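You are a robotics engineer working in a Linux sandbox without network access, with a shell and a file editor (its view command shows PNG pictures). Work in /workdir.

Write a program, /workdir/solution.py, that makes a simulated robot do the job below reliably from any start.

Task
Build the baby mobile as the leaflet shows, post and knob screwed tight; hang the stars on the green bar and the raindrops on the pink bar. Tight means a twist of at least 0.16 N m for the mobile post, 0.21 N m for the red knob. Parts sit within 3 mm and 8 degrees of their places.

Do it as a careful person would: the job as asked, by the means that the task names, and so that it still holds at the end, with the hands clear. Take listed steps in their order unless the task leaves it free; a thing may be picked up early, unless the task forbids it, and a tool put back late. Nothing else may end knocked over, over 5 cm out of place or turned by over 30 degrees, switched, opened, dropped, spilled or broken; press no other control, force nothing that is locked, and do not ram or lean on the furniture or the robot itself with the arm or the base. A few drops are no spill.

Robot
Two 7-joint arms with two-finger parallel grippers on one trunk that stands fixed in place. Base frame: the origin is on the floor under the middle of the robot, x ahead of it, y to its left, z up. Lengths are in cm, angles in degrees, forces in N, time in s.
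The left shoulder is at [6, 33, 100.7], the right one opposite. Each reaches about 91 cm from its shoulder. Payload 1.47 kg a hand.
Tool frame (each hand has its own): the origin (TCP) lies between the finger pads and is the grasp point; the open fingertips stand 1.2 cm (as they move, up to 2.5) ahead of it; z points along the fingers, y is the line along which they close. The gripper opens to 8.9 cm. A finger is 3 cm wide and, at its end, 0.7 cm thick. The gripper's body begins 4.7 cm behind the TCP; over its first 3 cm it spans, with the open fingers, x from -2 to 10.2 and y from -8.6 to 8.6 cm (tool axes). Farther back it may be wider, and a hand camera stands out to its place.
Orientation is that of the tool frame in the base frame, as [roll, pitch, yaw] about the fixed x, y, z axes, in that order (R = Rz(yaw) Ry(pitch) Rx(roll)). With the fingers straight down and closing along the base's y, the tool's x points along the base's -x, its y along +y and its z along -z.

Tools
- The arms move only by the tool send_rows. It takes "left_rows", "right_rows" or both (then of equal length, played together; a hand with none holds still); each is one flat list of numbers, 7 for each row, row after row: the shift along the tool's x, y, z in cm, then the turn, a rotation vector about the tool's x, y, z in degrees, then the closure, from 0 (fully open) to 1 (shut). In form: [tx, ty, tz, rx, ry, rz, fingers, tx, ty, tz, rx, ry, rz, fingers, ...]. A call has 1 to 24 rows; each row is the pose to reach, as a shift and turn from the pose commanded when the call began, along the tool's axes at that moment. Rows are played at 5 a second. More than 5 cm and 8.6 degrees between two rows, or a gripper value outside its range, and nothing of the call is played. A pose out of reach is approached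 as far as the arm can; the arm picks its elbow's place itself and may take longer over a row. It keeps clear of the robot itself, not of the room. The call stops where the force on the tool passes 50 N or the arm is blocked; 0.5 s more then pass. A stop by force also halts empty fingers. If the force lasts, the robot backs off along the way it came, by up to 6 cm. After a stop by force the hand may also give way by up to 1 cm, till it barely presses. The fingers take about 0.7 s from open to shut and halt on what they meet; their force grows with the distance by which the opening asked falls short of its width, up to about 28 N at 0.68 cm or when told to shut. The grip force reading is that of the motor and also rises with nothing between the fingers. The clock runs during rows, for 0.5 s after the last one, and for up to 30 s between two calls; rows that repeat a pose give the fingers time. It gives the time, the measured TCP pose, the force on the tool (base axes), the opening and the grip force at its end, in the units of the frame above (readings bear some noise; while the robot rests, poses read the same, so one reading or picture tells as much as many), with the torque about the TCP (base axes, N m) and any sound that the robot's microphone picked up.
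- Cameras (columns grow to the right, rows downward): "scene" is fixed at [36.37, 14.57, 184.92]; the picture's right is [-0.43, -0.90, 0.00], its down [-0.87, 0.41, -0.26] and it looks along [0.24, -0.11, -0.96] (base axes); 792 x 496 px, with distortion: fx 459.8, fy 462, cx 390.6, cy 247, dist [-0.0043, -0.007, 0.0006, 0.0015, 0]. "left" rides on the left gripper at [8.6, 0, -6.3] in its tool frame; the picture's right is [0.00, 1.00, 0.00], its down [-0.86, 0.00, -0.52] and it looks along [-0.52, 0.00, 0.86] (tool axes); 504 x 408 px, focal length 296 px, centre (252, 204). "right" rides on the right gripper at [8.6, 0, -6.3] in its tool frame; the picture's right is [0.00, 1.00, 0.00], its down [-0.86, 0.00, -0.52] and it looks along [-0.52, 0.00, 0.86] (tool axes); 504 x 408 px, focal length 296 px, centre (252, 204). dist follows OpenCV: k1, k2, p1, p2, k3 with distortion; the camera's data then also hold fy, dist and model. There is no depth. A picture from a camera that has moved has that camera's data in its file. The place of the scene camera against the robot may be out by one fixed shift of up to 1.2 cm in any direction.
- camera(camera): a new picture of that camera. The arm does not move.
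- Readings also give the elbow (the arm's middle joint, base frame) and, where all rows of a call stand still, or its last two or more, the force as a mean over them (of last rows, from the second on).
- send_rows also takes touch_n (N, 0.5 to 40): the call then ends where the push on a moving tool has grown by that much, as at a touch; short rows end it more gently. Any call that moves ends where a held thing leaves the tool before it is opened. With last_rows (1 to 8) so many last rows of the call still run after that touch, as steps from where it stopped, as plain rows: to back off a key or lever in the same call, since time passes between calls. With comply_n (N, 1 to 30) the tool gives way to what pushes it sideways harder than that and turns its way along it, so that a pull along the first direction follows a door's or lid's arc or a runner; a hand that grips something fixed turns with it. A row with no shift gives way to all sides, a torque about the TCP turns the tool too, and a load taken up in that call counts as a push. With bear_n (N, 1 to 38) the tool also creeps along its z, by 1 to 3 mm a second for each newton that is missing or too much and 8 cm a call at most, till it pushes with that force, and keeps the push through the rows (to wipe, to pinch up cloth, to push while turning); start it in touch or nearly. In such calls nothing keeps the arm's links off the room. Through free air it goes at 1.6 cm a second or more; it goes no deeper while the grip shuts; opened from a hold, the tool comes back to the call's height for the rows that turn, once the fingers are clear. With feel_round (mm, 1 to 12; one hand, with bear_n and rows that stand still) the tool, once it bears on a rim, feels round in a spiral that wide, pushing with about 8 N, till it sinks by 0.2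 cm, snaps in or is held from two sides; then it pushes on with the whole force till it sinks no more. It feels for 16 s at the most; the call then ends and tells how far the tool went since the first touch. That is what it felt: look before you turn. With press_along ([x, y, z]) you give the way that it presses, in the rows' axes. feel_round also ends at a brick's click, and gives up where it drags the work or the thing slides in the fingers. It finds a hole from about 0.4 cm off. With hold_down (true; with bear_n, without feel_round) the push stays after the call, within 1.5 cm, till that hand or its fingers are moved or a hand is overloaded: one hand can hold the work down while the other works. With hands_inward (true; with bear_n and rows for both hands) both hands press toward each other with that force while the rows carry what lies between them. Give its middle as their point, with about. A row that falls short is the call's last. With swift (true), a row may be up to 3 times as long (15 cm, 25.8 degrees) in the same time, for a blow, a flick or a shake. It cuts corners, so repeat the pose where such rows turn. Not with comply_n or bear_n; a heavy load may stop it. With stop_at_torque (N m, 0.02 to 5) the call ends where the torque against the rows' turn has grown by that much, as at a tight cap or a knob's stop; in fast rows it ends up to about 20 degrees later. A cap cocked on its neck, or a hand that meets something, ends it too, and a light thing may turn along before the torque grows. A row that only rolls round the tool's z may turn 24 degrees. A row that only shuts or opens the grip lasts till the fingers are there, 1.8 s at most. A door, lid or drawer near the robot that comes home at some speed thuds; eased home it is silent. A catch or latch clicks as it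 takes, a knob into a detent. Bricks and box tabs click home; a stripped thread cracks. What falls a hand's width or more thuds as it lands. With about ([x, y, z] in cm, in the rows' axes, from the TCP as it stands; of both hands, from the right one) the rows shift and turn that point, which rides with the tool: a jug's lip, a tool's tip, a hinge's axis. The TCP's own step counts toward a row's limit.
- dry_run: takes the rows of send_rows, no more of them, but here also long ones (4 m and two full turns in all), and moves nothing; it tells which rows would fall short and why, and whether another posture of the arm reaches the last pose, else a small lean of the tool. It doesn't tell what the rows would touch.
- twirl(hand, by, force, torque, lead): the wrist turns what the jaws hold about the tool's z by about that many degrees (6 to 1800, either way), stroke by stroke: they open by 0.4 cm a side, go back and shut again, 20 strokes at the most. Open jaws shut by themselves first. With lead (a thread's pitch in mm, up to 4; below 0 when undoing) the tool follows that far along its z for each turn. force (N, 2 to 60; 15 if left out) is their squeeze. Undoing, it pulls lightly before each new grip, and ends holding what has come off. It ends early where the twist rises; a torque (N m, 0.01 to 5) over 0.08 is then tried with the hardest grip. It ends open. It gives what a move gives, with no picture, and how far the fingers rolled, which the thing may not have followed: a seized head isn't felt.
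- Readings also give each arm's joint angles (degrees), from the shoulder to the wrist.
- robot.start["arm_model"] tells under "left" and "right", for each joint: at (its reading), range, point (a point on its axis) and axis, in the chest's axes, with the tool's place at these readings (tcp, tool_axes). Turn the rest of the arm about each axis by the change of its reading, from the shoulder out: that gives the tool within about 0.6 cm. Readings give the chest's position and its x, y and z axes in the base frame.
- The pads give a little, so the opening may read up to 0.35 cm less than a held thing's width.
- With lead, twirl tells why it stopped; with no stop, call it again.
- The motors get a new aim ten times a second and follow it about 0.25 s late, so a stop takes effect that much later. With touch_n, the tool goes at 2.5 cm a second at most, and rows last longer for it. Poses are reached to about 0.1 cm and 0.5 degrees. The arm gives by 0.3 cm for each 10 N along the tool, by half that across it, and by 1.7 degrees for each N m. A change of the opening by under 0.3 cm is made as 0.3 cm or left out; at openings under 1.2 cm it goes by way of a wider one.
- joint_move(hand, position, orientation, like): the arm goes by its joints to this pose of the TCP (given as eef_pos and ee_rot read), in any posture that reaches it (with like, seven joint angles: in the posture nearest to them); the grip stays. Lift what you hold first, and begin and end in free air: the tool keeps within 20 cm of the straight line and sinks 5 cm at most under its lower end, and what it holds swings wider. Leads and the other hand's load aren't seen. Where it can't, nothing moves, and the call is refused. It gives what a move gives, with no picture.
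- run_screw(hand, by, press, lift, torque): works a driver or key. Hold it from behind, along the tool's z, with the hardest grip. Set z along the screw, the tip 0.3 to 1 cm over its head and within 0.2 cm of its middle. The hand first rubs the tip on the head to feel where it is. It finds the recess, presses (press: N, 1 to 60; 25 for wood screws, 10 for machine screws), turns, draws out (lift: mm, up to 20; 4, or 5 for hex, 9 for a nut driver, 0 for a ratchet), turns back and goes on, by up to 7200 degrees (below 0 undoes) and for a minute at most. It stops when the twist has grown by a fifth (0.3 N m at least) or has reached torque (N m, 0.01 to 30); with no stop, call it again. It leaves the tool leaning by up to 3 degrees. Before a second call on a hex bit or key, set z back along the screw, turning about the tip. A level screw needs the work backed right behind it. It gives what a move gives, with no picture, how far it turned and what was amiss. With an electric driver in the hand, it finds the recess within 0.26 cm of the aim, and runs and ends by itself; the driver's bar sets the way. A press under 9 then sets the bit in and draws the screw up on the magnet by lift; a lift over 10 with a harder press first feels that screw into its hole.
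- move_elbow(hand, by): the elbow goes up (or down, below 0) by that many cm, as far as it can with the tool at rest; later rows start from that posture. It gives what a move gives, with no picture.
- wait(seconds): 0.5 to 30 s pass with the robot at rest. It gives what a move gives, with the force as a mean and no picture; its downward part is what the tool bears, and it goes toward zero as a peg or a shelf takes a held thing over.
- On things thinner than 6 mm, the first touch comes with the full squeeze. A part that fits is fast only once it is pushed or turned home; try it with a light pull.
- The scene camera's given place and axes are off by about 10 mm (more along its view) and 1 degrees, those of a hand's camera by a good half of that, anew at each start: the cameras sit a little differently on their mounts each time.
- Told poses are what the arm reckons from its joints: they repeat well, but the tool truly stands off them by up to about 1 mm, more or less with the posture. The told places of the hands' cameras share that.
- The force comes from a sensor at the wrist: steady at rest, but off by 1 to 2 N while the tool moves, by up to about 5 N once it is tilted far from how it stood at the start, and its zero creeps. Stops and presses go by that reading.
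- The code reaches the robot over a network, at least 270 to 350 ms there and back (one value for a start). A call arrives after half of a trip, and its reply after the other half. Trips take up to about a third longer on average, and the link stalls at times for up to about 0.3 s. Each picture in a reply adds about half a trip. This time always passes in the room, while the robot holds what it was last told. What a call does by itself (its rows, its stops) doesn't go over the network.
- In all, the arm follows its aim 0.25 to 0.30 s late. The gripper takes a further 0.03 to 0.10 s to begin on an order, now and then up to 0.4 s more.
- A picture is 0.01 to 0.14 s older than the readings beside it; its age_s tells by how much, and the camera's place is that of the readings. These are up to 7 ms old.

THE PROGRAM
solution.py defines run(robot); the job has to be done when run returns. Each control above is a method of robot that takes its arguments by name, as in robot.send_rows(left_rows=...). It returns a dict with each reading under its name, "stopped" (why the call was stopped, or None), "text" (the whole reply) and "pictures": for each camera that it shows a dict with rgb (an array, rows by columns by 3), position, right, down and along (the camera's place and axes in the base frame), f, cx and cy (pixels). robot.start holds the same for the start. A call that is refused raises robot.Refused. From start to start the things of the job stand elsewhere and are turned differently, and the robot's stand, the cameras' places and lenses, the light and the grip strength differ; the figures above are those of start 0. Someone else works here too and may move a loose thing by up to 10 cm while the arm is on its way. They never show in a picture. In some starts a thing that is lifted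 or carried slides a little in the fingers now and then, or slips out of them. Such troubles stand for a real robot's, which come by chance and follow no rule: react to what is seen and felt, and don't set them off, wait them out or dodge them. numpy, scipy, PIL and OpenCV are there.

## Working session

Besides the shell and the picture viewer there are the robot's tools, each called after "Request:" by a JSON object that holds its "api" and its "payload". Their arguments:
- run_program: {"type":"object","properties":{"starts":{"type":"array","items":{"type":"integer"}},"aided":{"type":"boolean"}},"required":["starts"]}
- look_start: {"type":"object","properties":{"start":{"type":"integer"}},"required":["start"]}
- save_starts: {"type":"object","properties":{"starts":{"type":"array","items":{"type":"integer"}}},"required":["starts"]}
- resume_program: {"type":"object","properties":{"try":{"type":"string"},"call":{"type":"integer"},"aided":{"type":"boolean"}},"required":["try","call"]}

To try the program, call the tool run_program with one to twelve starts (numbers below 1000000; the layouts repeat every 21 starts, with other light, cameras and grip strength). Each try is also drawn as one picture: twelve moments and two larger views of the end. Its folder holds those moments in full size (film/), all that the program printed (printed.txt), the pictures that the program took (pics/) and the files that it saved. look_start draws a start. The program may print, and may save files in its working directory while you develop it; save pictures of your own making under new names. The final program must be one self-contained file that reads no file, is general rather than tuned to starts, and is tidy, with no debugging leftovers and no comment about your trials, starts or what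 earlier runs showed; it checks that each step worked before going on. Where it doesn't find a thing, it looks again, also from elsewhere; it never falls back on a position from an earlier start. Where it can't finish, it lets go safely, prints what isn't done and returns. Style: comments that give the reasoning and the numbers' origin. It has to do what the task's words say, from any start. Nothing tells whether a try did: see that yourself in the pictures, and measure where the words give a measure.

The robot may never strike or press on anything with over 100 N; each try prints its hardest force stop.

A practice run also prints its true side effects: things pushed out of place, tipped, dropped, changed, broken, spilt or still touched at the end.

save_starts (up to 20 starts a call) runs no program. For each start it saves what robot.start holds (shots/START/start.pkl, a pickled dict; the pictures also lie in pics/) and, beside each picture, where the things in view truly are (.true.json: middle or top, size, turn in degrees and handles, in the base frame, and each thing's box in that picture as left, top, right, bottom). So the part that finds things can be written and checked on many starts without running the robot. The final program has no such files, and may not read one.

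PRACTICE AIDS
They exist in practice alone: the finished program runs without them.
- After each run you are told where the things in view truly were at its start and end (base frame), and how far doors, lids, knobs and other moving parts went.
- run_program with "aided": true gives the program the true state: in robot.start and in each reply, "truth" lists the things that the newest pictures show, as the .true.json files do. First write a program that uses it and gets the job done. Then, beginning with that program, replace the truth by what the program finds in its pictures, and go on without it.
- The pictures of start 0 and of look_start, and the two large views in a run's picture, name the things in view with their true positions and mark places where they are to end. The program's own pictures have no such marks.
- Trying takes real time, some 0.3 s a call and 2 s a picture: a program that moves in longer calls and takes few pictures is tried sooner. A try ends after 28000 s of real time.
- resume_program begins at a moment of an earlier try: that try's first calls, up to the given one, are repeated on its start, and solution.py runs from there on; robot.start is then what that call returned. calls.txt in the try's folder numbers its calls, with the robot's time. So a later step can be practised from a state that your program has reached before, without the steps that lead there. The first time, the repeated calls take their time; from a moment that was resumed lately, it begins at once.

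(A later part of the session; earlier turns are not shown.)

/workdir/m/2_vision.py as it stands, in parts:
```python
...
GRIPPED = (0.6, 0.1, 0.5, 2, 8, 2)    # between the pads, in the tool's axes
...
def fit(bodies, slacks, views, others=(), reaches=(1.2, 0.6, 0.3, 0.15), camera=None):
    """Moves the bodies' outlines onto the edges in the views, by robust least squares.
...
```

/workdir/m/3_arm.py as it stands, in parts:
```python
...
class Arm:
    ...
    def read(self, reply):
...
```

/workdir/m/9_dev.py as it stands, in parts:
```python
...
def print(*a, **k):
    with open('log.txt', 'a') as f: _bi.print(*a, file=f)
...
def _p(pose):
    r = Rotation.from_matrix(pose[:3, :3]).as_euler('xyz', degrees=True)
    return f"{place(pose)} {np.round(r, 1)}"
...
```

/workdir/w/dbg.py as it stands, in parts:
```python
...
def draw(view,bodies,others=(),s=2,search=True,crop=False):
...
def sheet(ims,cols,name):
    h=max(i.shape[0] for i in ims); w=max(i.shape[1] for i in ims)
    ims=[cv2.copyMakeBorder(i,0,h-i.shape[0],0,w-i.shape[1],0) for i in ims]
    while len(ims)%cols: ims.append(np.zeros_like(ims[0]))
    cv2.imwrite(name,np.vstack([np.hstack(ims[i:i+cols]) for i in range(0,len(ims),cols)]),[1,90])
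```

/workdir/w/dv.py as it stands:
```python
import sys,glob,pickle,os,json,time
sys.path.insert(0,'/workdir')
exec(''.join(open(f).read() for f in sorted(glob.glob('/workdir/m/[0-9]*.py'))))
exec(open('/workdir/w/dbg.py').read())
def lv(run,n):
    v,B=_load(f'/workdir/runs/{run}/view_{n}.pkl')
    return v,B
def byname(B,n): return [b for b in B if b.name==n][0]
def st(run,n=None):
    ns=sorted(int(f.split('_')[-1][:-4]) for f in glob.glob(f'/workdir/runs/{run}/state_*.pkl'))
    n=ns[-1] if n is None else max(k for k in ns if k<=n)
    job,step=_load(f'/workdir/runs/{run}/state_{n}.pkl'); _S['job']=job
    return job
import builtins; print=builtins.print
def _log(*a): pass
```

View /workdir/runs/022_start1/film.png

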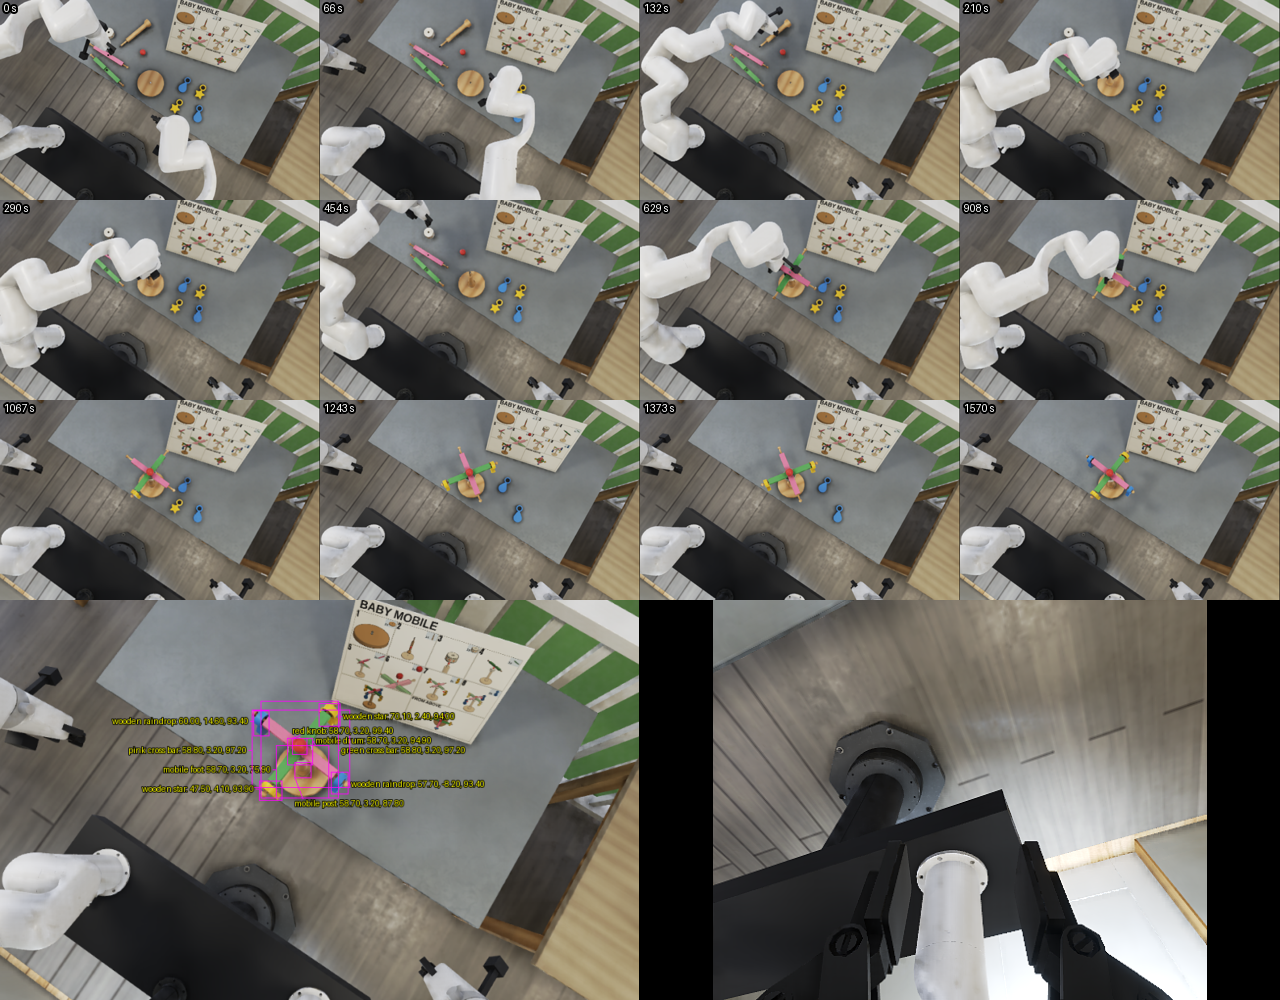

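```bash
cd /workdir; for s in 1 3 4; do echo == $s; grep -h "STEP\|TROUBLE\|SOUND\|REFUSED\|slow\|choose\|END" runs/022_start$s/log.txt | cut -c1-170; done
```

```text
== 1
[0 0s] === STEP 0 survey 
[46 86s] === STEP 1 place_foot 
[46 86s] === STEP 2 screw post 0.16
[264 445s] === STEP 3 stack drum
[299 509s] === STEP 4 stack green bar
[333 564s] === STEP 5 stack pink bar
[392 658s] === STEP 6 screw knob 0.21
[597 970s] === STEP 7 hang 
[597 970s]   choose star [ 70.62 -22.06  74.75] 0
[597 970s]    slow choose_ornament 10
[638 1056s] === STEP 8 hang 
[638 1056s]   choose star [ 56.45 -15.04  74.83] 210
[687 1154s] TROUBLE the right arm did not arrive: out of reach < play < travel < go < bring < hang
[688 1156s] === STEP 8 hang 
[688 1156s]   choose star [-2.5   0.    2.08] 0
[691 1160s] TROUBLE the right arm did not arrive: out of reach < play < travel < go < bring < hang
[692 1161s] === STEP 8 hang 
[704 1184s]   choose star [-2.52  0.03  2.16] 240
[709 1199s] REFUSED send_rows row 1 steps farther than a row can; nothing moved
[710 1202s] === STEP 8 hang 
[710 1202s]   choose star [-2.32 -0.    1.91] 240
[732 1232s] TROUBLE the star does not hang in its place < hang
[733 1235s] === STEP 8 hang 
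[750 1272s]   choose star [49.33 10.15 94.22] 0
[750 1272s]    slow choose_ornament 17
[789 1346s] === STEP 9 hang 
[807 1384s]   choose raindrop [ 59.15 -27.17  74.73] 0
[844 1446s] === STEP 10 hang 
[844 1446s]   choose raindrop [ 68.89 -12.38  74.71] 150
[910 1563s] === STEP 11 review 
[913 1570s] END cpu 147
== 3
[0 0s] === STEP 0 survey 
[50 88s] === STEP 1 place_foot 
[71 146s] === STEP 2 screw post 0.16
[283 480s] === STEP 3 stack drum
[335 565s] === STEP 4 stack green bar
[369 618s] === STEP 5 stack pink bar
[387 648s]    SOUND ['heard: thud']
[387 648s] TROUBLE the pink bar slipped out of the fingers < send < play < travel < go < bring < stack
[389 652s] === STEP 5 stack pink bar
[437 730s] === STEP 6 screw knob 0.21
[454 760s] TROUBLE the knob slipped out of the fingers < send < play < travel < go < set_down < move_aside < fetch < start_thread < screw
[456 764s] === STEP 6 screw knob 0.21
[471 800s] TROUBLE the knob cannot be taken as planned < take < move_aside < fetch < start_thread < screw
[472 804s] === STEP 6 screw knob 0.21
[495 858s] TROUBLE the knob cannot be taken as planned < take < move_aside < fetch < start_thread < screw
[496 862s] === STEP 6 screw knob 0.21
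[554 966s] TROUBLE the knob cannot be taken as planned < take < fetch < start_thread < screw
[555 970s] === STEP 6 screw knob 0.21
[801 1362s] === STEP 7 hang 
[819 1401s]   choose star [ 58.88 -22.87  74.86] 0
[819 1401s]    slow choose_ornament 9
[856 1467s] === STEP 8 hang 
[856 1467s]   choose star [ 70.39 -29.98  74.84] 120
[921 1578s] === STEP 9 hang 
[939 1615s]   choose raindrop [ 71.84 -21.65  74.79] 0
[939 1615s]    slow choose_ornament 11
[955 1652s] TROUBLE the right arm did not arrive: stopped in row 4 (right hand): the held thing left the tool; the commanded pose is now the measured one < play < line < 
[956 1655s] === STEP 9 hang 
[964 1671s]   choose raindrop [ 70.68 -38.89  74.81] 0
[964 1671s]    slow choose_ornament 13
[1004 1751s] === STEP 10 hang 
[1004 1751s]   choose raindrop [ 72.44 -21.74  74.81] 90
[1070 1863s] === STEP 11 review 
[1073 1871s] END cpu 171
== 4
[0 0s] === STEP 0 survey 
[50 87s] === STEP 1 place_foot 
[154 309s] === STEP 2 screw post 0.16
[284 505s] === STEP 3 stack drum
[324 573s] === STEP 4 stack green bar
[324 573s] TROUBLE the green bar is out of reach < push < move_aside < fetch < stack
[325 579s] === STEP 4 stack green bar
[325 579s] TROUBLE the green bar is out of reach < push < move_aside < fetch < stack
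[326 583s] === STEP 4 stack green bar
[345 622s] TROUBLE the green bar is out of reach < push < move_aside < fetch < stack
[346 627s] === STEP 4 stack green bar
[346 627s] TROUBLE the green bar is out of reach < push < move_aside < fetch < stack
[347 632s] === STEP 4 stack green bar
[347 632s] TROUBLE the green bar is out of reach < push < move_aside < fetch < stack
[348 636s] === STEP 4 stack green bar
[367 677s] TROUBLE the green bar is out of reach < push < move_aside < fetch < stack
[368 683s] === STEP 4 stack green bar
[368 683s] TROUBLE the green bar is out of reach < push < move_aside < fetch < stack
[369 688s] === STEP 4 stack green bar
[369 688s] TROUBLE the green bar is out of reach < push < move_aside < fetch < stack
[370 692s] === STEP 4 stack green bar
[371 693s] TROUBLE the left arm did not arrive: out of reach < play < travel < park < find < locate_both < stack
[372 695s] === STEP 4 stack green bar
[390 733s] TROUBLE the green bar is out of reach < push < move_aside < fetch < stack
[393 745s] END cpu 86
```

```bash
cd /workdir; W=200 w/L 022_start1 597 790; grep -v "^\[" runs/022_start1/log.txt | grep -i trying
```

```text
[597] foot 0.92 n 938 [59.15 3.32 74.09] [-0.1 0.1 -4.1] err [-0.04 0.02 0.04] ty 2.0 tt 0
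[597] misfit knob [-0.03 -0.02 -0.13] [-0.4 0.3 0.1] err [-0.05 0.02 -0.] ty 93.0 tt 0
[597] === STEP 7 hang 
[597] choose star [70.62 -22.06 74.75] 0
[597] slow choose_ornament 10
[597] take right star 
[604] star 0.81 n 141 [72.97 -21.85 74.79] [0. -0.3 3.9] err [0.02 0.09 -0.02] ty -86.0 tt 90
[607] star 0.86 n 302 [72.93 -21.86 74.77] [0.1 -0.7 3.9] err [-0.03 0.08 -0.06] ty -86.0 tt 90
[613] grip right True 3.43/3.6 27.6 [72.84 -21.81 76.89] [179.6 -0.8 18.9] F [0. 0.3 0.5]
[618] star 0.86 n 91 [-0.35 0. 2.48] [178.9 -1.9 15.2] held err [-0.35 -0.01 -0.4] ty -87.0 tt 90
[618] in hand [-0.14 0.01 2.36] [179.1 -1.6 15.1] first [-0.17 -0.01 2.25] [179.8 -0.4 15.1] err [-0.15 0.04 -0.29] ty -87.0 tt 90
[618] fetched right goal tool [45.53 4.31 97.27] [83.9 -74.8 92.7] in hand [-0.14 0.01 2.36] [179.1 -1.6 15.1]
[618] bring right 
[625] star 0.75 n 77 [-0.19 0.02 2.33] [179.6 -0.3 15.6] held err [0.08 -0.09 -0.2] ty -94.0 tt 1
[625] in hand [0.04 -0. 2.12] [180. -0.1 15.] first [-0.17 -0.01 2.25] [179.8 -0.4 15.1] err [-0.12 -0.02 0.01] ty -94.0 tt 1
[625] mobile [59.18 3.4 73.86] [0. 0. -4.2] err [-0.02 0.1 -0.19] ty 2.0 tt 0
[631] mobile [59.15 3.41 73.85] [0. 0. -4.2] err [-0.05 0.11 -0.2] ty 2.0 tt 0
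[638] misfit star [-0.27 0.03 -0.18] [0.7 -0.7 -0.1] err [-0.12 0.04 0.07] ty -94.0 tt 0
[638] === STEP 8 hang 
[638] choose star [56.45 -15.04 74.83] 210
[638] turn_mobile 210.00
[650] mobile [59.2 3.35 74.11] [0. 0. -4.2] err [0. 0.05 0.06] ty 2.0 tt 0
[659] grip left True 3.12/3.2 28.5 [59.15 3.31 101.39] [179.8 0.4 75.8] F [-0.8 1. 0.8]
[666] mobile [58.83 3.4 74.04] [0. 0. 144.6] err [-0.07 -0. -0.01] ty 151.0 tt 0
[666] take right star 
[671] star 0.85 n 155 [58.76 -15.25 74.78] [-0. -0.3 -5.5] err [-0.08 0.08 -0.03] ty -95.0 tt 90
[674] star 0.90 n 324 [58.74 -15.23 74.77] [-0. -0.7 -5.3] err [-0.11 0.09 -0.05] ty -95.0 tt 90
[680] grip right True 3.55/3.6 27.6 [58.67 -15.16 76.69] [180. -0.9 -5.3] F [0. 0.3 0.3]
[685] star 0.90 n 97 [-0.28 0. 2.27] [-178.8 -1.9 -0.4] held err [-0.35 0.17 -0.34] ty -95.0 tt 90
[685] in hand [-0.14 0.01 2.16] [-178.8 -1.8 0.3] first [-0.1 -0.01 2.03] [-180. -0.4 -0.7] err [-0.2 0.18 -0.23] ty -95.0 tt 90
[685] fetched right goal tool [47.88 11.24 97.31] [10.4 -88.2 133.] in hand [-0.14 0.01 2.16] [-178.8 -1.8 0.3]
[685] bring right 
[687] TROUBLE the right arm did not arrive: out of reach < play < travel < go < bring < hang
[688] === STEP 8 hang 
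[688] choose star [-2.5 0. 2.08] 0
[690] star 0.87 n 96 [-0.31 0.01 2.33] [-179.8 -1.7 -0.9] held err [0.19 -0.17 -0.48] ty -156.0 tt 23
[690] in hand [-0.17 0.02 2.22] [-179.9 -1.5 -0.2] first [-0.1 -0.01 2.03] [-180. -0.4 -0.7] err [0.12 -0.1 -0.32] ty -156.0 tt 23
[690] fetched right goal tool [47.81 11.24 97.31] [-8.5 -88.5 153.] in hand [-0.17 0.02 2.22] [-179.9 -1.5 -0.2]
[690] bring right 
[691] TROUBLE the right arm did not arrive: out of reach < play < travel < go < bring < hang
[692] === STEP 8 hang 
[692] find foot
[704] foot 0.96 n 1064 [58.85 3.42 74.08] [-0.1 0. 144.8] err [-0.06 0.02 0.03] ty 151.0 tt 0
[704] choose star [-2.52 0.03 2.16] 240
[706] star 0.77 n 81 [-0.1 0. 2.15] [-179.9 -0.7 -0.6] held err [-0.05 0.1 -0.27] ty -111.0 tt 91
[706] in hand [0.04 0. 1.92] [180. -0.2 0.] first [-0.1 -0.01 2.03] [-180. -0.4 -0.7] err [0.09 0.08 -0.06] ty -111.0 tt 91
[706] fetched right goal tool [48.04 11.04 97.15] [-0. -89.8 144.8] in hand [0.04 0. 1.92] [180. -0.2 0.]
[706] bring right 
[709] REFUSED send_rows row 1 steps farther than a row can; nothing moved
[710] === STEP 8 hang 
[710] choose star [-2.32 -0. 1.91] 240
[712] star 0.85 n 93 [-0.25 0.01 2.25] [179.9 -1.1 -0.7] held err [0.09 -0.18 -0.34] ty -112.0 tt 31
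[712] in hand [-0.1 0.02 2.14] [179.9 -1. -0.] first [-0.1 -0.01 2.03] [-180. -0.4 -0.7] err [0.07 -0.08 -0.2] ty -112.0 tt 31
[712] fetched right goal tool [47.87 11.18 97.27] [-0. -89. 145.] in hand [-0.1 0.02 2.14] [179.9 -1. -0.]
[712] bring right 
[719] star 0.77 n 88 [-0.49 -0. 2.51] [-179.7 -2.7 -0.6] held err [0.37 -0.26 -0.65] ty -125.0 tt 1
[719] in hand [-0.35 0. 2.4] [-179.7 -2.5 0.1] first [-0.1 -0.01 2.03] [-180. -0.4 -0.7] err [0.29 -0.18 -0.51] ty -125.0 tt 1
[719] mobile [58.9 3.35 73.79] [0. 0. 145.2] err [-0. -0.05 -0.26] ty 151.0 tt 0
[725] mobile [58.79 3.39 73.79] [0. 0. 145.] err [-0.11 -0.01 -0.26] ty 151.0 tt 0
[732] misfit star [-0.17 0.02 0.37] [-0.9 -0.1 -0.7] err [0.34 -0.23 0.02] ty -125.0 tt 1
[732] TROUBLE the star does not hang in its place < hang
[733] === STEP 8 hang 
[733] find star
[744] star 0.88 n 52 [49.33 10.19 96.57] [-121.5 -89. 85.3] err [0.13 0.05 0.32] ty -125.0 tt 1
[750] misfit star [-0.01 -0.05 0.4] [1. -0.3 -0.1] err [0.34 -0.23 0.02] ty -125.0 tt 1
[750] choose star [49.33 10.15 94.22] 0
[750] slow choose_ornament 17
[750] take right star 
[756] star 0.76 n 81 [49.14 10.06 96.57] [-119.9 -89. 82.5] err [-0.07 -0.08 0.31] ty -125.0 tt 1
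[759] star 0.90 n 194 [49.02 9.94 96.26] [92.8 -85.7 -129.3] err [-0.07 -0.03 0.01] ty -125.0 tt 1
[765] grip right True 1.61/1.6 28.2 [48.37 8.96 91.91] [-179.7 -64.1 53.3] F [-0.2 0.5 0.]
[770] star 0.87 n 58 [4.49 0.01 -0.83] [89.5 29. -0.2] held err [-0.07 -0.05 0.06] ty -127.0 tt 1
[770] in hand [4.42 0. -0.84] [90. 30.2 0.] first [4.52 0. -0.89] [89.6 29.8 -0.2] err [-0.07 -0.04 0.01] ty -127.0 tt 1
[770] fetched right goal tool [48.68 8.65 92.75] [180. -59.8 55.] in hand [4.42 0. -0.84] [90. 30.2 0.]
[770] bring right 
[776] star 0.90 n 62 [4.5 0. -0.85] [89.4 29.2 -0.2] held err [-0.09 -0.1 0.] ty -125.0 tt 3
[776] in hand [4.42 0. -0.84] [90. 30.2 0.] first [4.52 0. -0.89] [89.6 29.8 -0.2] err [-0.09 -0.08 -0.07] ty -125.0 tt 3
[776] mobile [58.77 3.34 73.93] [0. 0. 145.4] err [-0.13 -0.06 -0.12] ty 151.0 tt 0
[782] mobile [58.71 3.31 73.87] [0. 0. 145.] err [-0.19 -0.09 -0.18] ty 151.0 tt 0
[789] misfit star [0.03 -0.07 0.07] [-0.3 -0. 1.4] err [-0.04 -0. -0.] ty -125.0 tt 4
[789] === STEP 9 hang 
[789] find raindrop
Trying again, since the right arm did not arrive: out of reach.
Trying again, since the right arm did not arrive: out of reach.
Trying again, since row 1 steps farther than a row can; nothing moved.
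Trying again, since the star does not hang in its place.
```

```bash
cd /workdir; cat > w/v1.py <<'E'
exec(open('/workdir/w/dv.py').read())
ims=[]
for n in (682,685,706,712,715,719):
    f=f'/workdir/runs/022_start1/view_{n}.pkl'
    if not os.path.exists(f): print('no',n); continue
    v,B=lv('022_start1',n)
    b=[b for b in B if b.holder][0]
    r,=fit([b],[GRIPPED],[v],[x for x in B if not x.holder])
    print(n,_p(b.pose),_p(r.body.pose),r.support)
    ims.append(draw(v,[r.body],[x for x in B if not x.holder],s=1.25))
sheet(ims,3,'w/a.jpg')
E
ls runs/022_start1 | grep "view_\(6[789]\|7[012]\)"; OMP_NUM_THREADS=1 python w/v1.py; sed -n 683,712p runs/022_start1/calls.txt
```

```text
view_671.pkl
view_674.pkl
view_68.pkl
view_682.pkl
view_685.pkl
view_690.pkl
view_701.pkl
view_704.pkl
view_706.pkl
view_712.pkl
view_716.pkl
view_719.pkl
view_725.pkl
682 [0.04 0.   1.92] [180.   -0.2   0. ] [-0.1  -0.01  2.03] [-180.    -0.4   -0.7] 0.8255240561103966
685 [0.04 0.   1.92] [180.   -0.2   0. ] [-0.28  0.    2.26] [-178.9   -1.9   -0.1] 0.8935930752657207
706 [-0.17  0.02  2.22] [-179.9   -1.5   -0.2] [-0.17 -0.    2.22] [-179.8   -1.1   -0.6] 0.766981158406597
712 [0.04 0.   1.92] [180.   -0.2   0. ] [-0.23  0.02  2.23] [179.9  -1.   -0.6] 0.8564434385675658
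no 715
719 [-0.1   0.02  2.14] [179.9  -1.   -0. ] [-0.22  0.04  2.24] [-179.6   -1.4   -0. ] 0.7580810025097218
683 1141.4 s send_rows
684 1142.7 s wait
685 1143.0 s camera
686 1152.2 s send_rows
687 1153.5 s send_rows
688 1156.4 s send_rows
689 1157.8 s wait
690 1158.1 s camera
691 1159.7 s send_rows
692 1160.8 s send_rows
693 1166.6 s send_rows
694 1167.9 s send_rows
695 1169.7 s move_elbow
696 1171.2 s joint_move
697 1171.5 s camera
698 1176.5 s send_rows
699 1177.7 s move_elbow
700 1179.0 s wait
701 1179.3 s camera
702 1183.0 s send_rows
703 1184.3 s wait
704 1184.6 s camera
705 1188.6 s wait
706 1188.9 s camera
707 1192.8 s send_rows
708 1198.8 s send_rows
709 1202.2 s send_rows
710 1203.6 s wait
711 1203.9 s camera
712 1206.3 s send_rows
```

View /workdir/w/a.jpg

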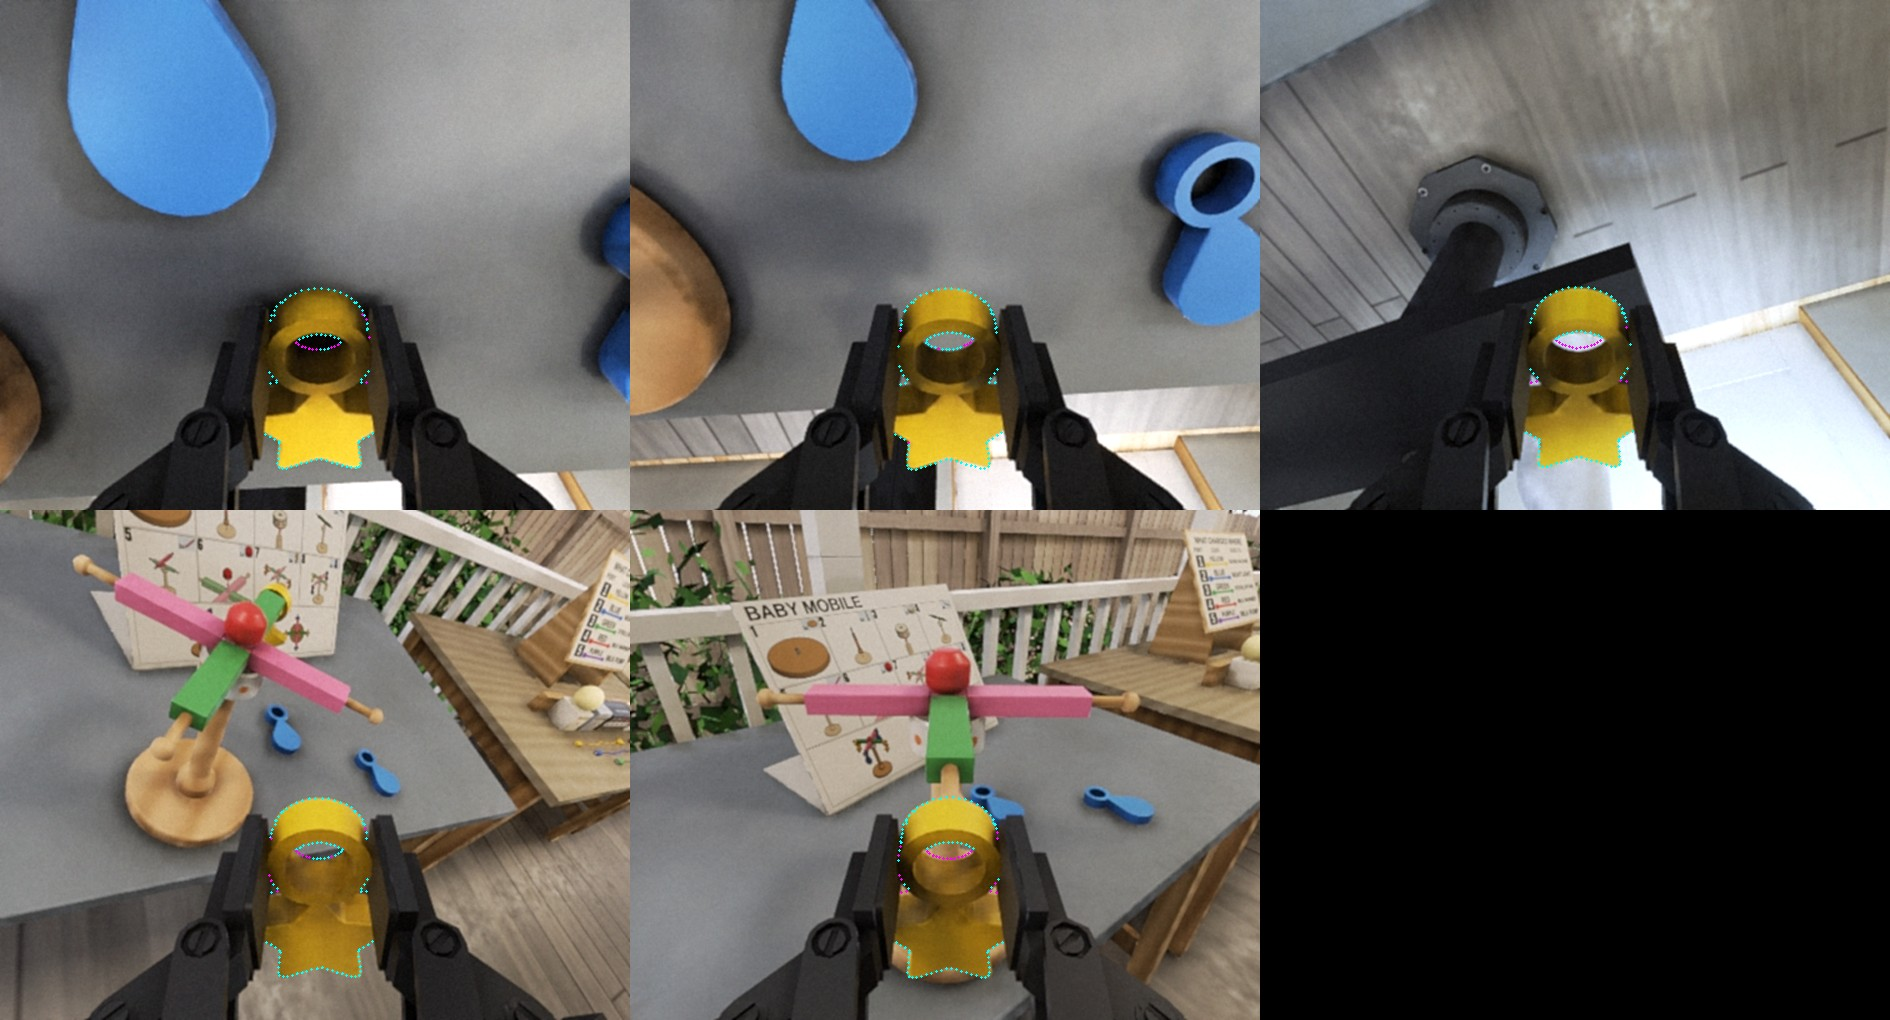

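```bash
cd /workdir; W=180 w/L 022_start3 437 600 | grep -v " send {bear_n"; W=180 w/L 022_start3 939 966
```

```text
[437] misfit pink bar [-0.01 -0. 0.11] [0.3 0.1 -0.2] err [0.1 0.08 -0.07] ty 60.0 tt 0
[437] === STEP 6 screw knob 0.21
[437] start_thread knob
[437] move_aside knob 
[437] take left knob 
[441] knob 0.91 n 53 [69.49 7.82 75.39] [-0. 0. 0.3] err [0.09 0.32 -0.02] ty 142.0 tt 0
[444] knob 0.93 n 101 [69.51 7.8 75.36] [-0. 0.1 -0.1] err [0.11 0.3 -0.05] ty 142.0 tt 0
[450] grip left True 3.17/3.2 20.2 [69.65 8.53 77.19] [179.9 -44.9 -104.7] F [-0.2 0.4 0.]
[453] set_down left 
[454] TROUBLE the knob slipped out of the fingers < send < play < travel < go < set_down < move_aside < fetch < start_thread < screw
[456] === STEP 6 screw knob 0.21
[456] find knob
[465] knob 0.88 n 85 [64.82 8.62 75.88] [0. -3.8 1.2] err [-0.18 -0.08 0.28] ty 156.0 tt 90
[465] start_thread knob
[465] move_aside knob 
[465] take left knob 
[471] knob 0.92 n 58 [65.02 8.82 75.62] [-153.4 90. -87.8] err [0.02 0.12 0.02] ty 156.0 tt 90
[471] TROUBLE the knob cannot be taken as planned < take < move_aside < fetch < start_thread < screw
[472] === STEP 6 screw knob 0.21
[472] find foot
[480] foot 0.91 n 866 [58.65 29.05 74.13] [0.2 -0. 51.6] err [-0.14 0.04 0.08] ty -104.0 tt 0
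[480] find knob
[490] knob 0.94 n 103 [70.36 8.47 75.8] [-5.7 79.5 -63.3] err [0.05 0.08 0.3] ty -162.0 tt 133
[490] start_thread knob
[490] move_aside knob 
[490] take right knob 
[495] knob 0.86 n 54 [70.44 8.34 75.6] [141.4 90. 82.] err [0.14 -0.06 0.1] ty -162.0 tt 133
[495] TROUBLE the knob cannot be taken as planned < take < move_aside < fetch < start_thread < screw
[496] === STEP 6 screw knob 0.21
[496] start_thread knob
[496] move_aside knob 
[496] take left knob 
[500] knob 0.89 n 54 [70.41 8.45 75.61] [5.6 90. -52.9] err [0.1 0.05 0.11] ty -162.0 tt 133
[503] knob 0.88 n 113 [70.39 8.44 75.61] [71.2 90. 10.8] err [0.08 0.05 0.11] ty -162.0 tt 133
[509] grip left True 3.14/3.2 19.5 [70.35 8.5 77.61] [179.4 -0. -60.3] F [0.1 0.5 0.3]
[512] set_down left 
[515] knob 0.86 n 42 [-0.11 0.02 2.21] [178.8 -88.9 1.1] held err [-0.13 0.18 -0.08] ty -133.0 tt 135
[515] in hand [-0.05 0.01 2.1] [2.8 -89.8 177.1] first [0.01 0.01 2.12] [179.4 -88.7 0.5] err [-0.07 0.17 0.03] ty -133.0 tt 135
[517] send {touch_n: 3.0} stopped in row 11 (left hand): the force on the to [55.05 2.5 77.61] [-179.8 -0.4 -30.] F [0.1 0.2 0.4] T [-0.02 0.02 0.02] h=-23.89
[521] knob 0.72 n 50 [55.17 2.37 75.61] [-147.6 90. -177.4] err [0.07 0.07 0.11] ty -132.0 tt 133
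[521] move_aside knob 
[521] take right knob 
[526] knob 0.83 n 52 [54.57 2.56 75.59] [-5.4 90. -37.6] err [-0.53 0.27 0.09] ty -132.0 tt 133
[532] grip right True 3.07/3.2 20.1 [56.1 1.59 77.22] [-179.9 29.8 -32.] F [-1.3 0. 0.2]
[535] set_down right 
[539] knob 0.83 n 36 [-0.43 0.05 2.14] [179.9 -77. 0.2] held err [0.08 -0.01 -0.22] ty 18.0 tt 141
[539] in hand [-0.43 0.05 2.14] [179.9 -77. 0.2] first [-1.14 0.07 2.46] [-179.9 -57.4 0.1] err [0.08 -0.01 -0.22] ty 18.0 tt 141
[541] send {touch_n: 3.0} stopped in row 3 (right hand): the force on the to [56.03 0.82 77.46] [179. -76.6 121.1] F [-1.5 0.6 3.7] T [-0.39 -0.16 -0.13] h=-22.85
[545] knob 0.92 n 61 [53.44 3.67 75.45] [0. -0. 121.9] err [-0.06 0.07 0.04] ty 51.0 tt 180
[545] take left knob 
[550] knob 0.91 n 52 [53.29 3.7 75.41] [0. 0. 120.4] err [-0.21 0.1 0.] ty 51.0 tt 180
[554] knob 0.93 n 82 [53.38 -3.72 75.4] [-179.9 -0.1 -176.8] err [-0.12 0.08 0.] ty 57.0 tt 180
[554] TROUBLE the knob cannot be taken as planned < take < fetch < start_thread < screw
[555] === STEP 6 screw knob 0.21
[555] start_thread knob
[555] move_aside knob 
[555] take right knob 
[561] knob 0.76 n 69 [53.23 -3.82 75.4] [180. -0.1 -176.9] err [-0.27 -0.02 0.01] ty 57.0 tt 180
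[567] grip right True 3.17/3.2 19.9 [54.55 -3.75 77.49] [-179.8 29.9 2.9] F [-1.8 -0.6 0.4]
[570] set_down right 
[573] knob 0.87 n 59 [-0.11 0.03 2.37] [0. -30.7 -180.] held err [-0.06 0.08 -0.24] ty 30.0 tt 90
[573] in hand [-0.11 0.03 2.37] [0. -30.7 -180.] first [-0.46 0.01 2.87] [0. -29.3 -180.] err [-0.06 0.08 -0.24] ty 30.0 tt 90
[575] send {touch_n: 3.0} stopped in row 14 (right hand): the force on the t [53.99 1.78 76.69] [180. -59.6 -59.9] F [-0.6 -1. 0.3] T [0.04 -0.08 0.16] h=-24.00
[579] knob 0.82 n 78 [55.34 0.33 75.58] [-137.7 90. 165.] err [-0.06 0.13 -0.02] ty 30.0 tt 90
[579] move_aside knob 
[579] take right knob 
[584] knob 0.92 n 60 [55.38 0.25 75.59] [148.9 90. 88.5] err [-0.02 0.06 -0.01] ty 30.0 tt 90
[587] knob 0.96 n 121 [55.41 0.21 75.61] [75.1 90. 15.5] err [0. 0.01 0.01] ty 30.0 tt 90
[593] grip right True 3.07/3.2 20.2 [56.57 -1.65 76.96] [-179.8 -59.9 120.3] F [-0.9 -0.2 0.1]
[596] set_down right 
[599] knob 0.90 n 51 [-0.05 -0. 2.51] [-179.6 -29.6 179.9] held err [0.08 0.01 -0.01] ty -101.0 tt 1
[599] in hand [0.04 -0.03 2.33] [-179.9 -26.2 179.9] first [-0.14 0.03 2.76] [-179.7 -33.5 180.] err [0.24 -0.05 0.11] ty -101.0 tt 1
[939] raindrop 0.95 n 324 [73.56 -38.11 74.82] [-0. -0.1 15.1] err [-0.02 0.01 0.01] ty -75.0 tt 90
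[939] choose raindrop [71.84 -21.65 74.79] 0
[939] slow choose_ornament 11
[939] take right raindrop 
[943] raindrop 0.94 n 192 [74.84 -21.47 74.79] [0. -0.2 3.] err [0.07 0.07 -0.02] ty -87.0 tt 90
[946] raindrop 0.96 n 399 [74.8 -21.48 74.81] [-0.1 -0.4 3.1] err [0.03 0.06 -0.02] ty -87.0 tt 90
[952] grip right True 4.59/4.6 19.6 [69.38 -21.82 76.7] [179.7 -0.5 18.1] F [-0.4 -0.9 -0.1]
[955] send {} stopped in row 4 (right hand): the held thing left [69.43 -21.84 81.69] [180. -0.3 18.1] F [-0.5 -0.9 -0.5] T [0.12 -0.08 0.] h=-16.67
[955] TROUBLE the right arm did not arrive: stopped in row 4 (right hand): the held thing left the tool < play < line < take < fetch < hang
[956] === STEP 9 hang 
[956] find raindrop
[964] raindrop 0.94 n 315 [75.42 -21.71 74.83] [0. -0.3 0.5] err [0.04 0.06 0.01] ty -89.0 tt 90
[964] choose raindrop [70.68 -38.89 74.81] 0
[964] slow choose_ornament 13
[964] take right raindrop 
```

```bash
cd /workdir; W=180 w/L 022_start4 50 155;  W=150 w/L 022_start4 170 285 | cut -c1-150 | tail -42
```

```text
[50] foot 0.96 n 578 [63.19 -7.2 74.] [-0.5 0.2 -1.] err [-0.11 0.12 -0.05] ty 106.0 tt 0
[50] green bar 0.93 n 911 [59.21 18.98 74.94] [-0.3 0.2 91.5] err [-0.09 -0.02 0.13] ty -89.0 tt 0
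[50] pink bar 0.98 n 768 [65.16 20.98 74.92] [-0.4 0.3 89.9] err [-0.04 -0.02 0.13] ty -90.0 tt 0
[50] post 0.96 n 607 [73.91 26.74 76.41] [179.4 86.6 77.7] err [-0.1 0. 0.13] ty -102.0 tt 94
[50] star 0.95 n 196 [82.83 -36.24 74.77] [0.2 0.1 13.2] err [0.24 0.02 -0.02] ty -77.0 tt 90
[50] star 0.88 n 623 [64.65 -23.22 74.86] [-0.1 -0. 0.8] err [-0. 0.05 0.06] ty -89.0 tt 90
[50] raindrop 0.97 n 383 [69.81 -35.96 74.8] [-0. -0. -25.5] err [0.03 -0.08 -0.01] ty -115.0 tt 90
[50] raindrop 0.98 n 421 [78.75 -22.39 74.79] [0. -0. -16.3] err [-0. 0.05 -0.01] ty -106.0 tt 90
[50] knob 0.93 n 72 [79.2 0.26 75.4] [0. -0. 3.2] err [0. -0.04 -0.01] ty 50.0 tt 0
[50] drum 0.83 n 209 [79.9 20.28 75.54] [0.1 -0.3 -0.9] err [-0.2 -0.02 0.04] ty -78.0 tt 0
[50] === STEP 1 place_foot 
[50] move_aside green bar 
[50] take left green bar 
[57] green bar 0.98 n 209 [59.24 19.07 74.81] [-0. 0.1 91.5] err [-0.06 0.07 0.01] ty -89.0 tt 0
[60] green bar 0.99 n 424 [59.25 19.09 74.83] [-0. -0. 91.5] err [-0.05 0.09 0.03] ty -89.0 tt 0
[66] grip left True 2.40/2.4 26.7 [59.12 25.42 77.33] [-179.5 -30. -88.9] F [-1.7 -0.7 0.5]
[69] set_down left 
[73] green bar 0.93 n 138 [4.19 0.04 5.37] [-179.5 29.4 -179.7] held err [-0.11 -0.05 -0.04] ty 0.0 tt 0
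[73] in hand [4.23 0. 5.33] [180. 30. 180.] first [4.24 0.02 5.35] [-179.7 29.7 -179.8] err [-0.09 -0.01 0.03] ty 0.0 tt 0
[75] send {touch_n: 3.0} stopped in row 13 (left hand): the force on the to [83.68 9.86 77.34] [-179.9 -30.2 -0.2] F [0.4 0. -0.6] T [0.05 0. 0.01] h=-22.33
[79] green bar 0.98 n 214 [89.97 9.81 74.83] [0. 0. 179.6] err [-0.13 0.01 0.02] ty 0.0 tt 0
[79] move_aside pink bar 
[79] take right pink bar 
[85] pink bar 0.96 n 215 [65.11 20.97 74.82] [0. 0. 90.1] err [-0.09 -0.03 0.03] ty -90.0 tt 0
[88] pink bar 0.97 n 430 [65.1 20.98 74.84] [0. -0.1 90.1] err [-0.1 -0.02 0.04] ty -90.0 tt 0
[94] grip right True 2.40/2.4 27.0 [65.18 17.1 77.3] [179.9 -30.2 90.3] F [0.1 0.2 0.8]
[97] set_down right 
[100] pink bar 0.95 n 109 [2.16 -0.01 4.04] [-180. -29.2 -0.1] held err [-0.11 0.01 0.1] ty -150.0 tt 0
[100] in hand [2.09 -0. 4.15] [180. -29.1 -0.] first [2.18 -0.01 3.97] [-180. -30.3 -0.1] err [-0.11 0. -0.03] ty -150.0 tt 0
[102] send {touch_n: 3.0} stopped in row 13 (right hand): the force on the t [76.71 -11.92 77.3] [-179.8 -29.4 29.8] F [0.1 0.4 1.7] T [0.03 -0.11 0.01] h=-22.49
[106] pink bar 0.96 n 208 [80.02 -10. 74.84] [0. -0.1 30.] err [-0.08 0. 0.05] ty -150.0 tt 0
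[106] move_aside post 
[106] take left post 
[112] post 0.97 n 198 [73.93 26.75 76.4] [179.7 86.3 78.1] err [-0.07 0.01 0.05] ty -102.0 tt 94
[115] post 0.98 n 397 [73.93 26.73 76.41] [179.5 86.4 77.8] err [-0.07 -0.01 0.08] ty -102.0 tt 94
[121] grip left True 2.48/2.5 26.5 [71.9 17.39 77.09] [-179.9 3.8 -101.8] F [0.5 -0.2 0.5]
[124] set_down left 
[128] post 0.85 n 96 [-9.68 0.03 1.38] [-177.4 -89.6 -2.8] held err [0.02 0.05 -0.2] ty 91.0 tt 0
[128] in hand [-9.64 -0.02 1.52] [178.7 -89.5 1.4] first [-9.53 0.05 1.18] [-41.7 -90. -138.6] err [0.01 -0.05 -0.16] ty 91.0 tt 0
[130] send {touch_n: 3.0} stopped in row 13 (left hand): the force on the to [65.04 33.88 83.49] [152.8 -89.5 -62.8] F [-1.5 -3. 1.4] T [0.17 -0.04 0.22] h=-2.56
[134] post 0.95 n 188 [64.97 32.57 73.85] [-0.1 0.1 -86.4] err [-0.02 0.04 -0.15] ty 91.0 tt 0
[134] slide_foot 
[134] take left foot 
[139] foot 0.97 n 198 [63.2 -7.26 73.97] [0.1 0.1 0.5] err [-0.1 0.04 -0.08] ty 106.0 tt 0
[145] grip left True 0.72/0.8 26.6 [63.16 -7.22 79.09] [179.7 -0.1 -29.5] F [0.1 -0.3 -0.2]
[154] foot 0.97 n 199 [63.1 11.91 73.97] [0.1 0.1 0.6] err [-0.09 0.01 -0.08] ty 105.0 tt 0
[154] === STEP 2 screw post 0.16
[154] start_thread post
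[154] take left post 
[216] grip left True 2.48/2.5 27.1 [63.25 11.89 95.14] [-179.9 0.1 119.8] F [0.3 -0.2 -0.2]
[217] send {bear_n: 5} [63.26 11.88 95.14] [-179.8 0.1 115.8] F [-1.5 0.1 5.2] T [0.08 0.26 0.03] 
[218] send {bear_n: 5} [63.26 11.89 95.14] [-179.8 0.2 112.1] F [-1.9 0.2 5.5] T [0.06 0.23 0.03] 
[219] send {bear_n: 5} [63.25 11.89 95.14] [-179.8 0.2 107.8] F [-1.9 -0.1 5.4] T [0.09 0.22 0.03] 
[220] send {bear_n: 5} [63.25 11.89 95.14] [-179.8 0.2 103.9] F [-1.1 0. 4.2] T [0.03 0.24 0.02] 
[221] send {bear_n: 5, stop_at_torque: 0.09} [63.2 11.87 95.11] [179.9 0.1 44.1] F [-1.8 0.7 3.5] T [0.1 0.15 0.03] 
[222] send {bear_n: 5, stop_at_torque: 0.09} [63.24 12. 95.09] [179.7 -0.1 -16.] F [-1.1 1.2 3.5] T [0.05 0.19 0.03] 
[223] send {bear_n: 5, stop_at_torque: 0.09} [63.29 12.02 95.06] [179.7 -0.1 -75.8] F [-1.5 2. 5.6] T [0.06 0.25 0.02] 
[224] send {bear_n: 5, stop_at_torque: 0.09} [63.31 11.98 95.02] [-179.8 0.1 -136.] F [-0.3 0.9 4.1] T [0.07 0.18 0.03] 
[231] grip left True 2.48/2.5 26.7 [63.25 11.93 95.1] [179.9 0.2 119.7] F [3. 0.6 -0.2]
[232] send {bear_n: 5} [63.29 11.94 95.09] [179.9 0.3 116.] F [1.6 1.5 4.8] T [0.07 0.24 0.02] 
[233] send {bear_n: 5} [63.29 11.93 95.08] [179.9 0.2 111.8] F [1.3 2. 5.4] T [0.09 0.25 0.03] 
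[234] send {bear_n: 5} [63.29 11.93 95.08] [179.8 0.2 107.7] F [1.1 1.4 5.] T [0.08 0.23 0.03] 
[235] send {bear_n: 5} [63.28 11.94 95.08] [179.8 0.2 104.] F [1.4 1.4 4.9] T [0.1 0.27 0.03] 
[236] send {bear_n: 5, stop_at_torque: 0.09} [63.27 11.94 95.05] [179.8 -0.1 44.1] F [2.3 1.5 3.4] T [0.13 0.24 0.03] 
[237] send {bear_n: 5, stop_at_torque: 0.09} [63.25 11.96 95.03] [-179.9 -0.4 -15.9] F [1.2 1.7 4.7] T [0.09 0.18 0.03] 
[238] send {bear_n: 5, stop_at_torque: 0.09} [63.27 11.97 95.01] [-179.8 -0.1 -76.1] F [0. 2.2 6.3] T [0.2 0.07 0.03] 
[239] send {bear_n: 5, stop_at_torque: 0.09} [63.27 11.95 94.98] [-179.8 0.4 -136.1] F [1.3 2. 4.1] T [-0.03 0.1 0.03] 
[246] grip left True 2.48/2.5 26.3 [63.28 11.96 95.06] [-180. 0. 119.9] F [3.1 0.1 -0.4]
[247] send {bear_n: 5} [63.29 11.94 95.05] [179.9 -0.1 115.9] F [2. 1.2 4.5] T [-0.01 0.15 0.03] 
[248] send {bear_n: 5} [63.28 11.95 95.05] [179.9 -0.1 112.1] F [1.3 1. 5.1] T [0.07 0.25 0.03] 
[249] send {bear_n: 5} [63.28 11.95 95.05] [179.9 0. 107.8] F [1.2 1.3 5.3] T [0.1 0.24 0.02] 
[250] send {bear_n: 5} [63.28 11.95 95.05] [179.9 0. 103.9] F [1.3 1.1 5.2] T [0.11 0.27 0.03] 
[251] send {bear_n: 5, stop_at_torque: 0.09} [63.28 11.95 95.02] [180. -0.1 43.9] F [-1. 0.9 5.7] T [0.1 0.24 0.03] 
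[252] send {bear_n: 5, stop_at_torque: 0.09} [63.25 11.95 95.] [-179.9 -0.2 -16.] F [0.8 1.8 4.8] T [0.1 0.22 0.03] 
[253] send {bear_n: 5, stop_at_torque: 0.09} [63.28 11.95 94.97] [-179.9 0.3 -76.] F [0.5 1.7 5.] T [0.2 0.03 0.03] 
[254] send {bear_n: 5, stop_at_torque: 0.09} [63.28 11.95 94.95] [180. 0.1 -135.8] F [0.9 1.7 4.8] T [0.09 0.12 0.01] 
[261] grip left True 2.48/2.5 27.6 [63.27 11.79 94.96] [179.6 0. 119.6] F [3.1 0.4 0.2]
[262] send {bear_n: 5} [63.28 11.66 94.93] [179.7 0.4 115.6] F [1.8 -0.5 4.2] T [0.01 0.15 0.03] 
[263] send {bear_n: 5} [63.26 11.65 94.93] [179.7 0.3 111.3] F [3.5 -1. 4.2] T [-0.04 0.14 0.02] 
[264] send {bear_n: 5} [63.25 11.65 94.93] [179.6 0.4 107.3] F [3.5 -1.3 5.3] T [-0.02 0.18 0.02] 
[265] send {bear_n: 5} [63.24 11.65 94.93] [179.6 0.3 103.8] F [3.3 -1.3 5.1] T [-0.02 0.15 0.03] 
[266] send {bear_n: 5, stop_at_torque: 0.09} [63.1 11.71 94.91] [179.6 0. 43.4] F [-0.1 -0.5 5.] T [0.14 0.23 0.03] 
[267] send {bear_n: 5, stop_at_torque: 0.09} [63.11 11.82 94.89] [180. -0.1 -16.6] F [-2.1 2.7 5.] T [-0.08 0.13 -0.01] 
[268] send {bear_n: 5, stop_at_torque: 0.09} [63.25 11.95 94.85] [180. -0.2 -76.1] F [-0.2 2.8 5.2] T [0.07 0.27 0.03] 
[269] send {bear_n: 5, stop_at_torque: 0.09} stopped in row 4 (left hand): the torque grew by t [63.2 11.58 94.82] [-179.5 0.4 -133.2] F [2.5 0.6 -0.3
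[270] send {bear_n: 5} [63.22 11.56 94.81] [-179.5 0.4 -136.4] F [-0.7 1.2 5.7] T [0.09 0.2 0.18] 
[271] send {bear_n: 5} [63.23 11.56 94.8] [-179.4 0.5 -140.5] F [-0.4 0.2 4.4] T [0.08 0.17 0.21] 
[272] send {bear_n: 5} [63.24 11.56 94.79] [-179.4 0.7 -144.3] F [-0.5 1. 5.6] T [0.05 0.19 0.23] 
[284] misfit post [-0.03 0.02 0.05] [0.1 0.2 -0.6] err [-0.01 0.38 -0.05] ty -171.0 tt 0
[284] === STEP 3 stack drum
[284] take left drum 
```

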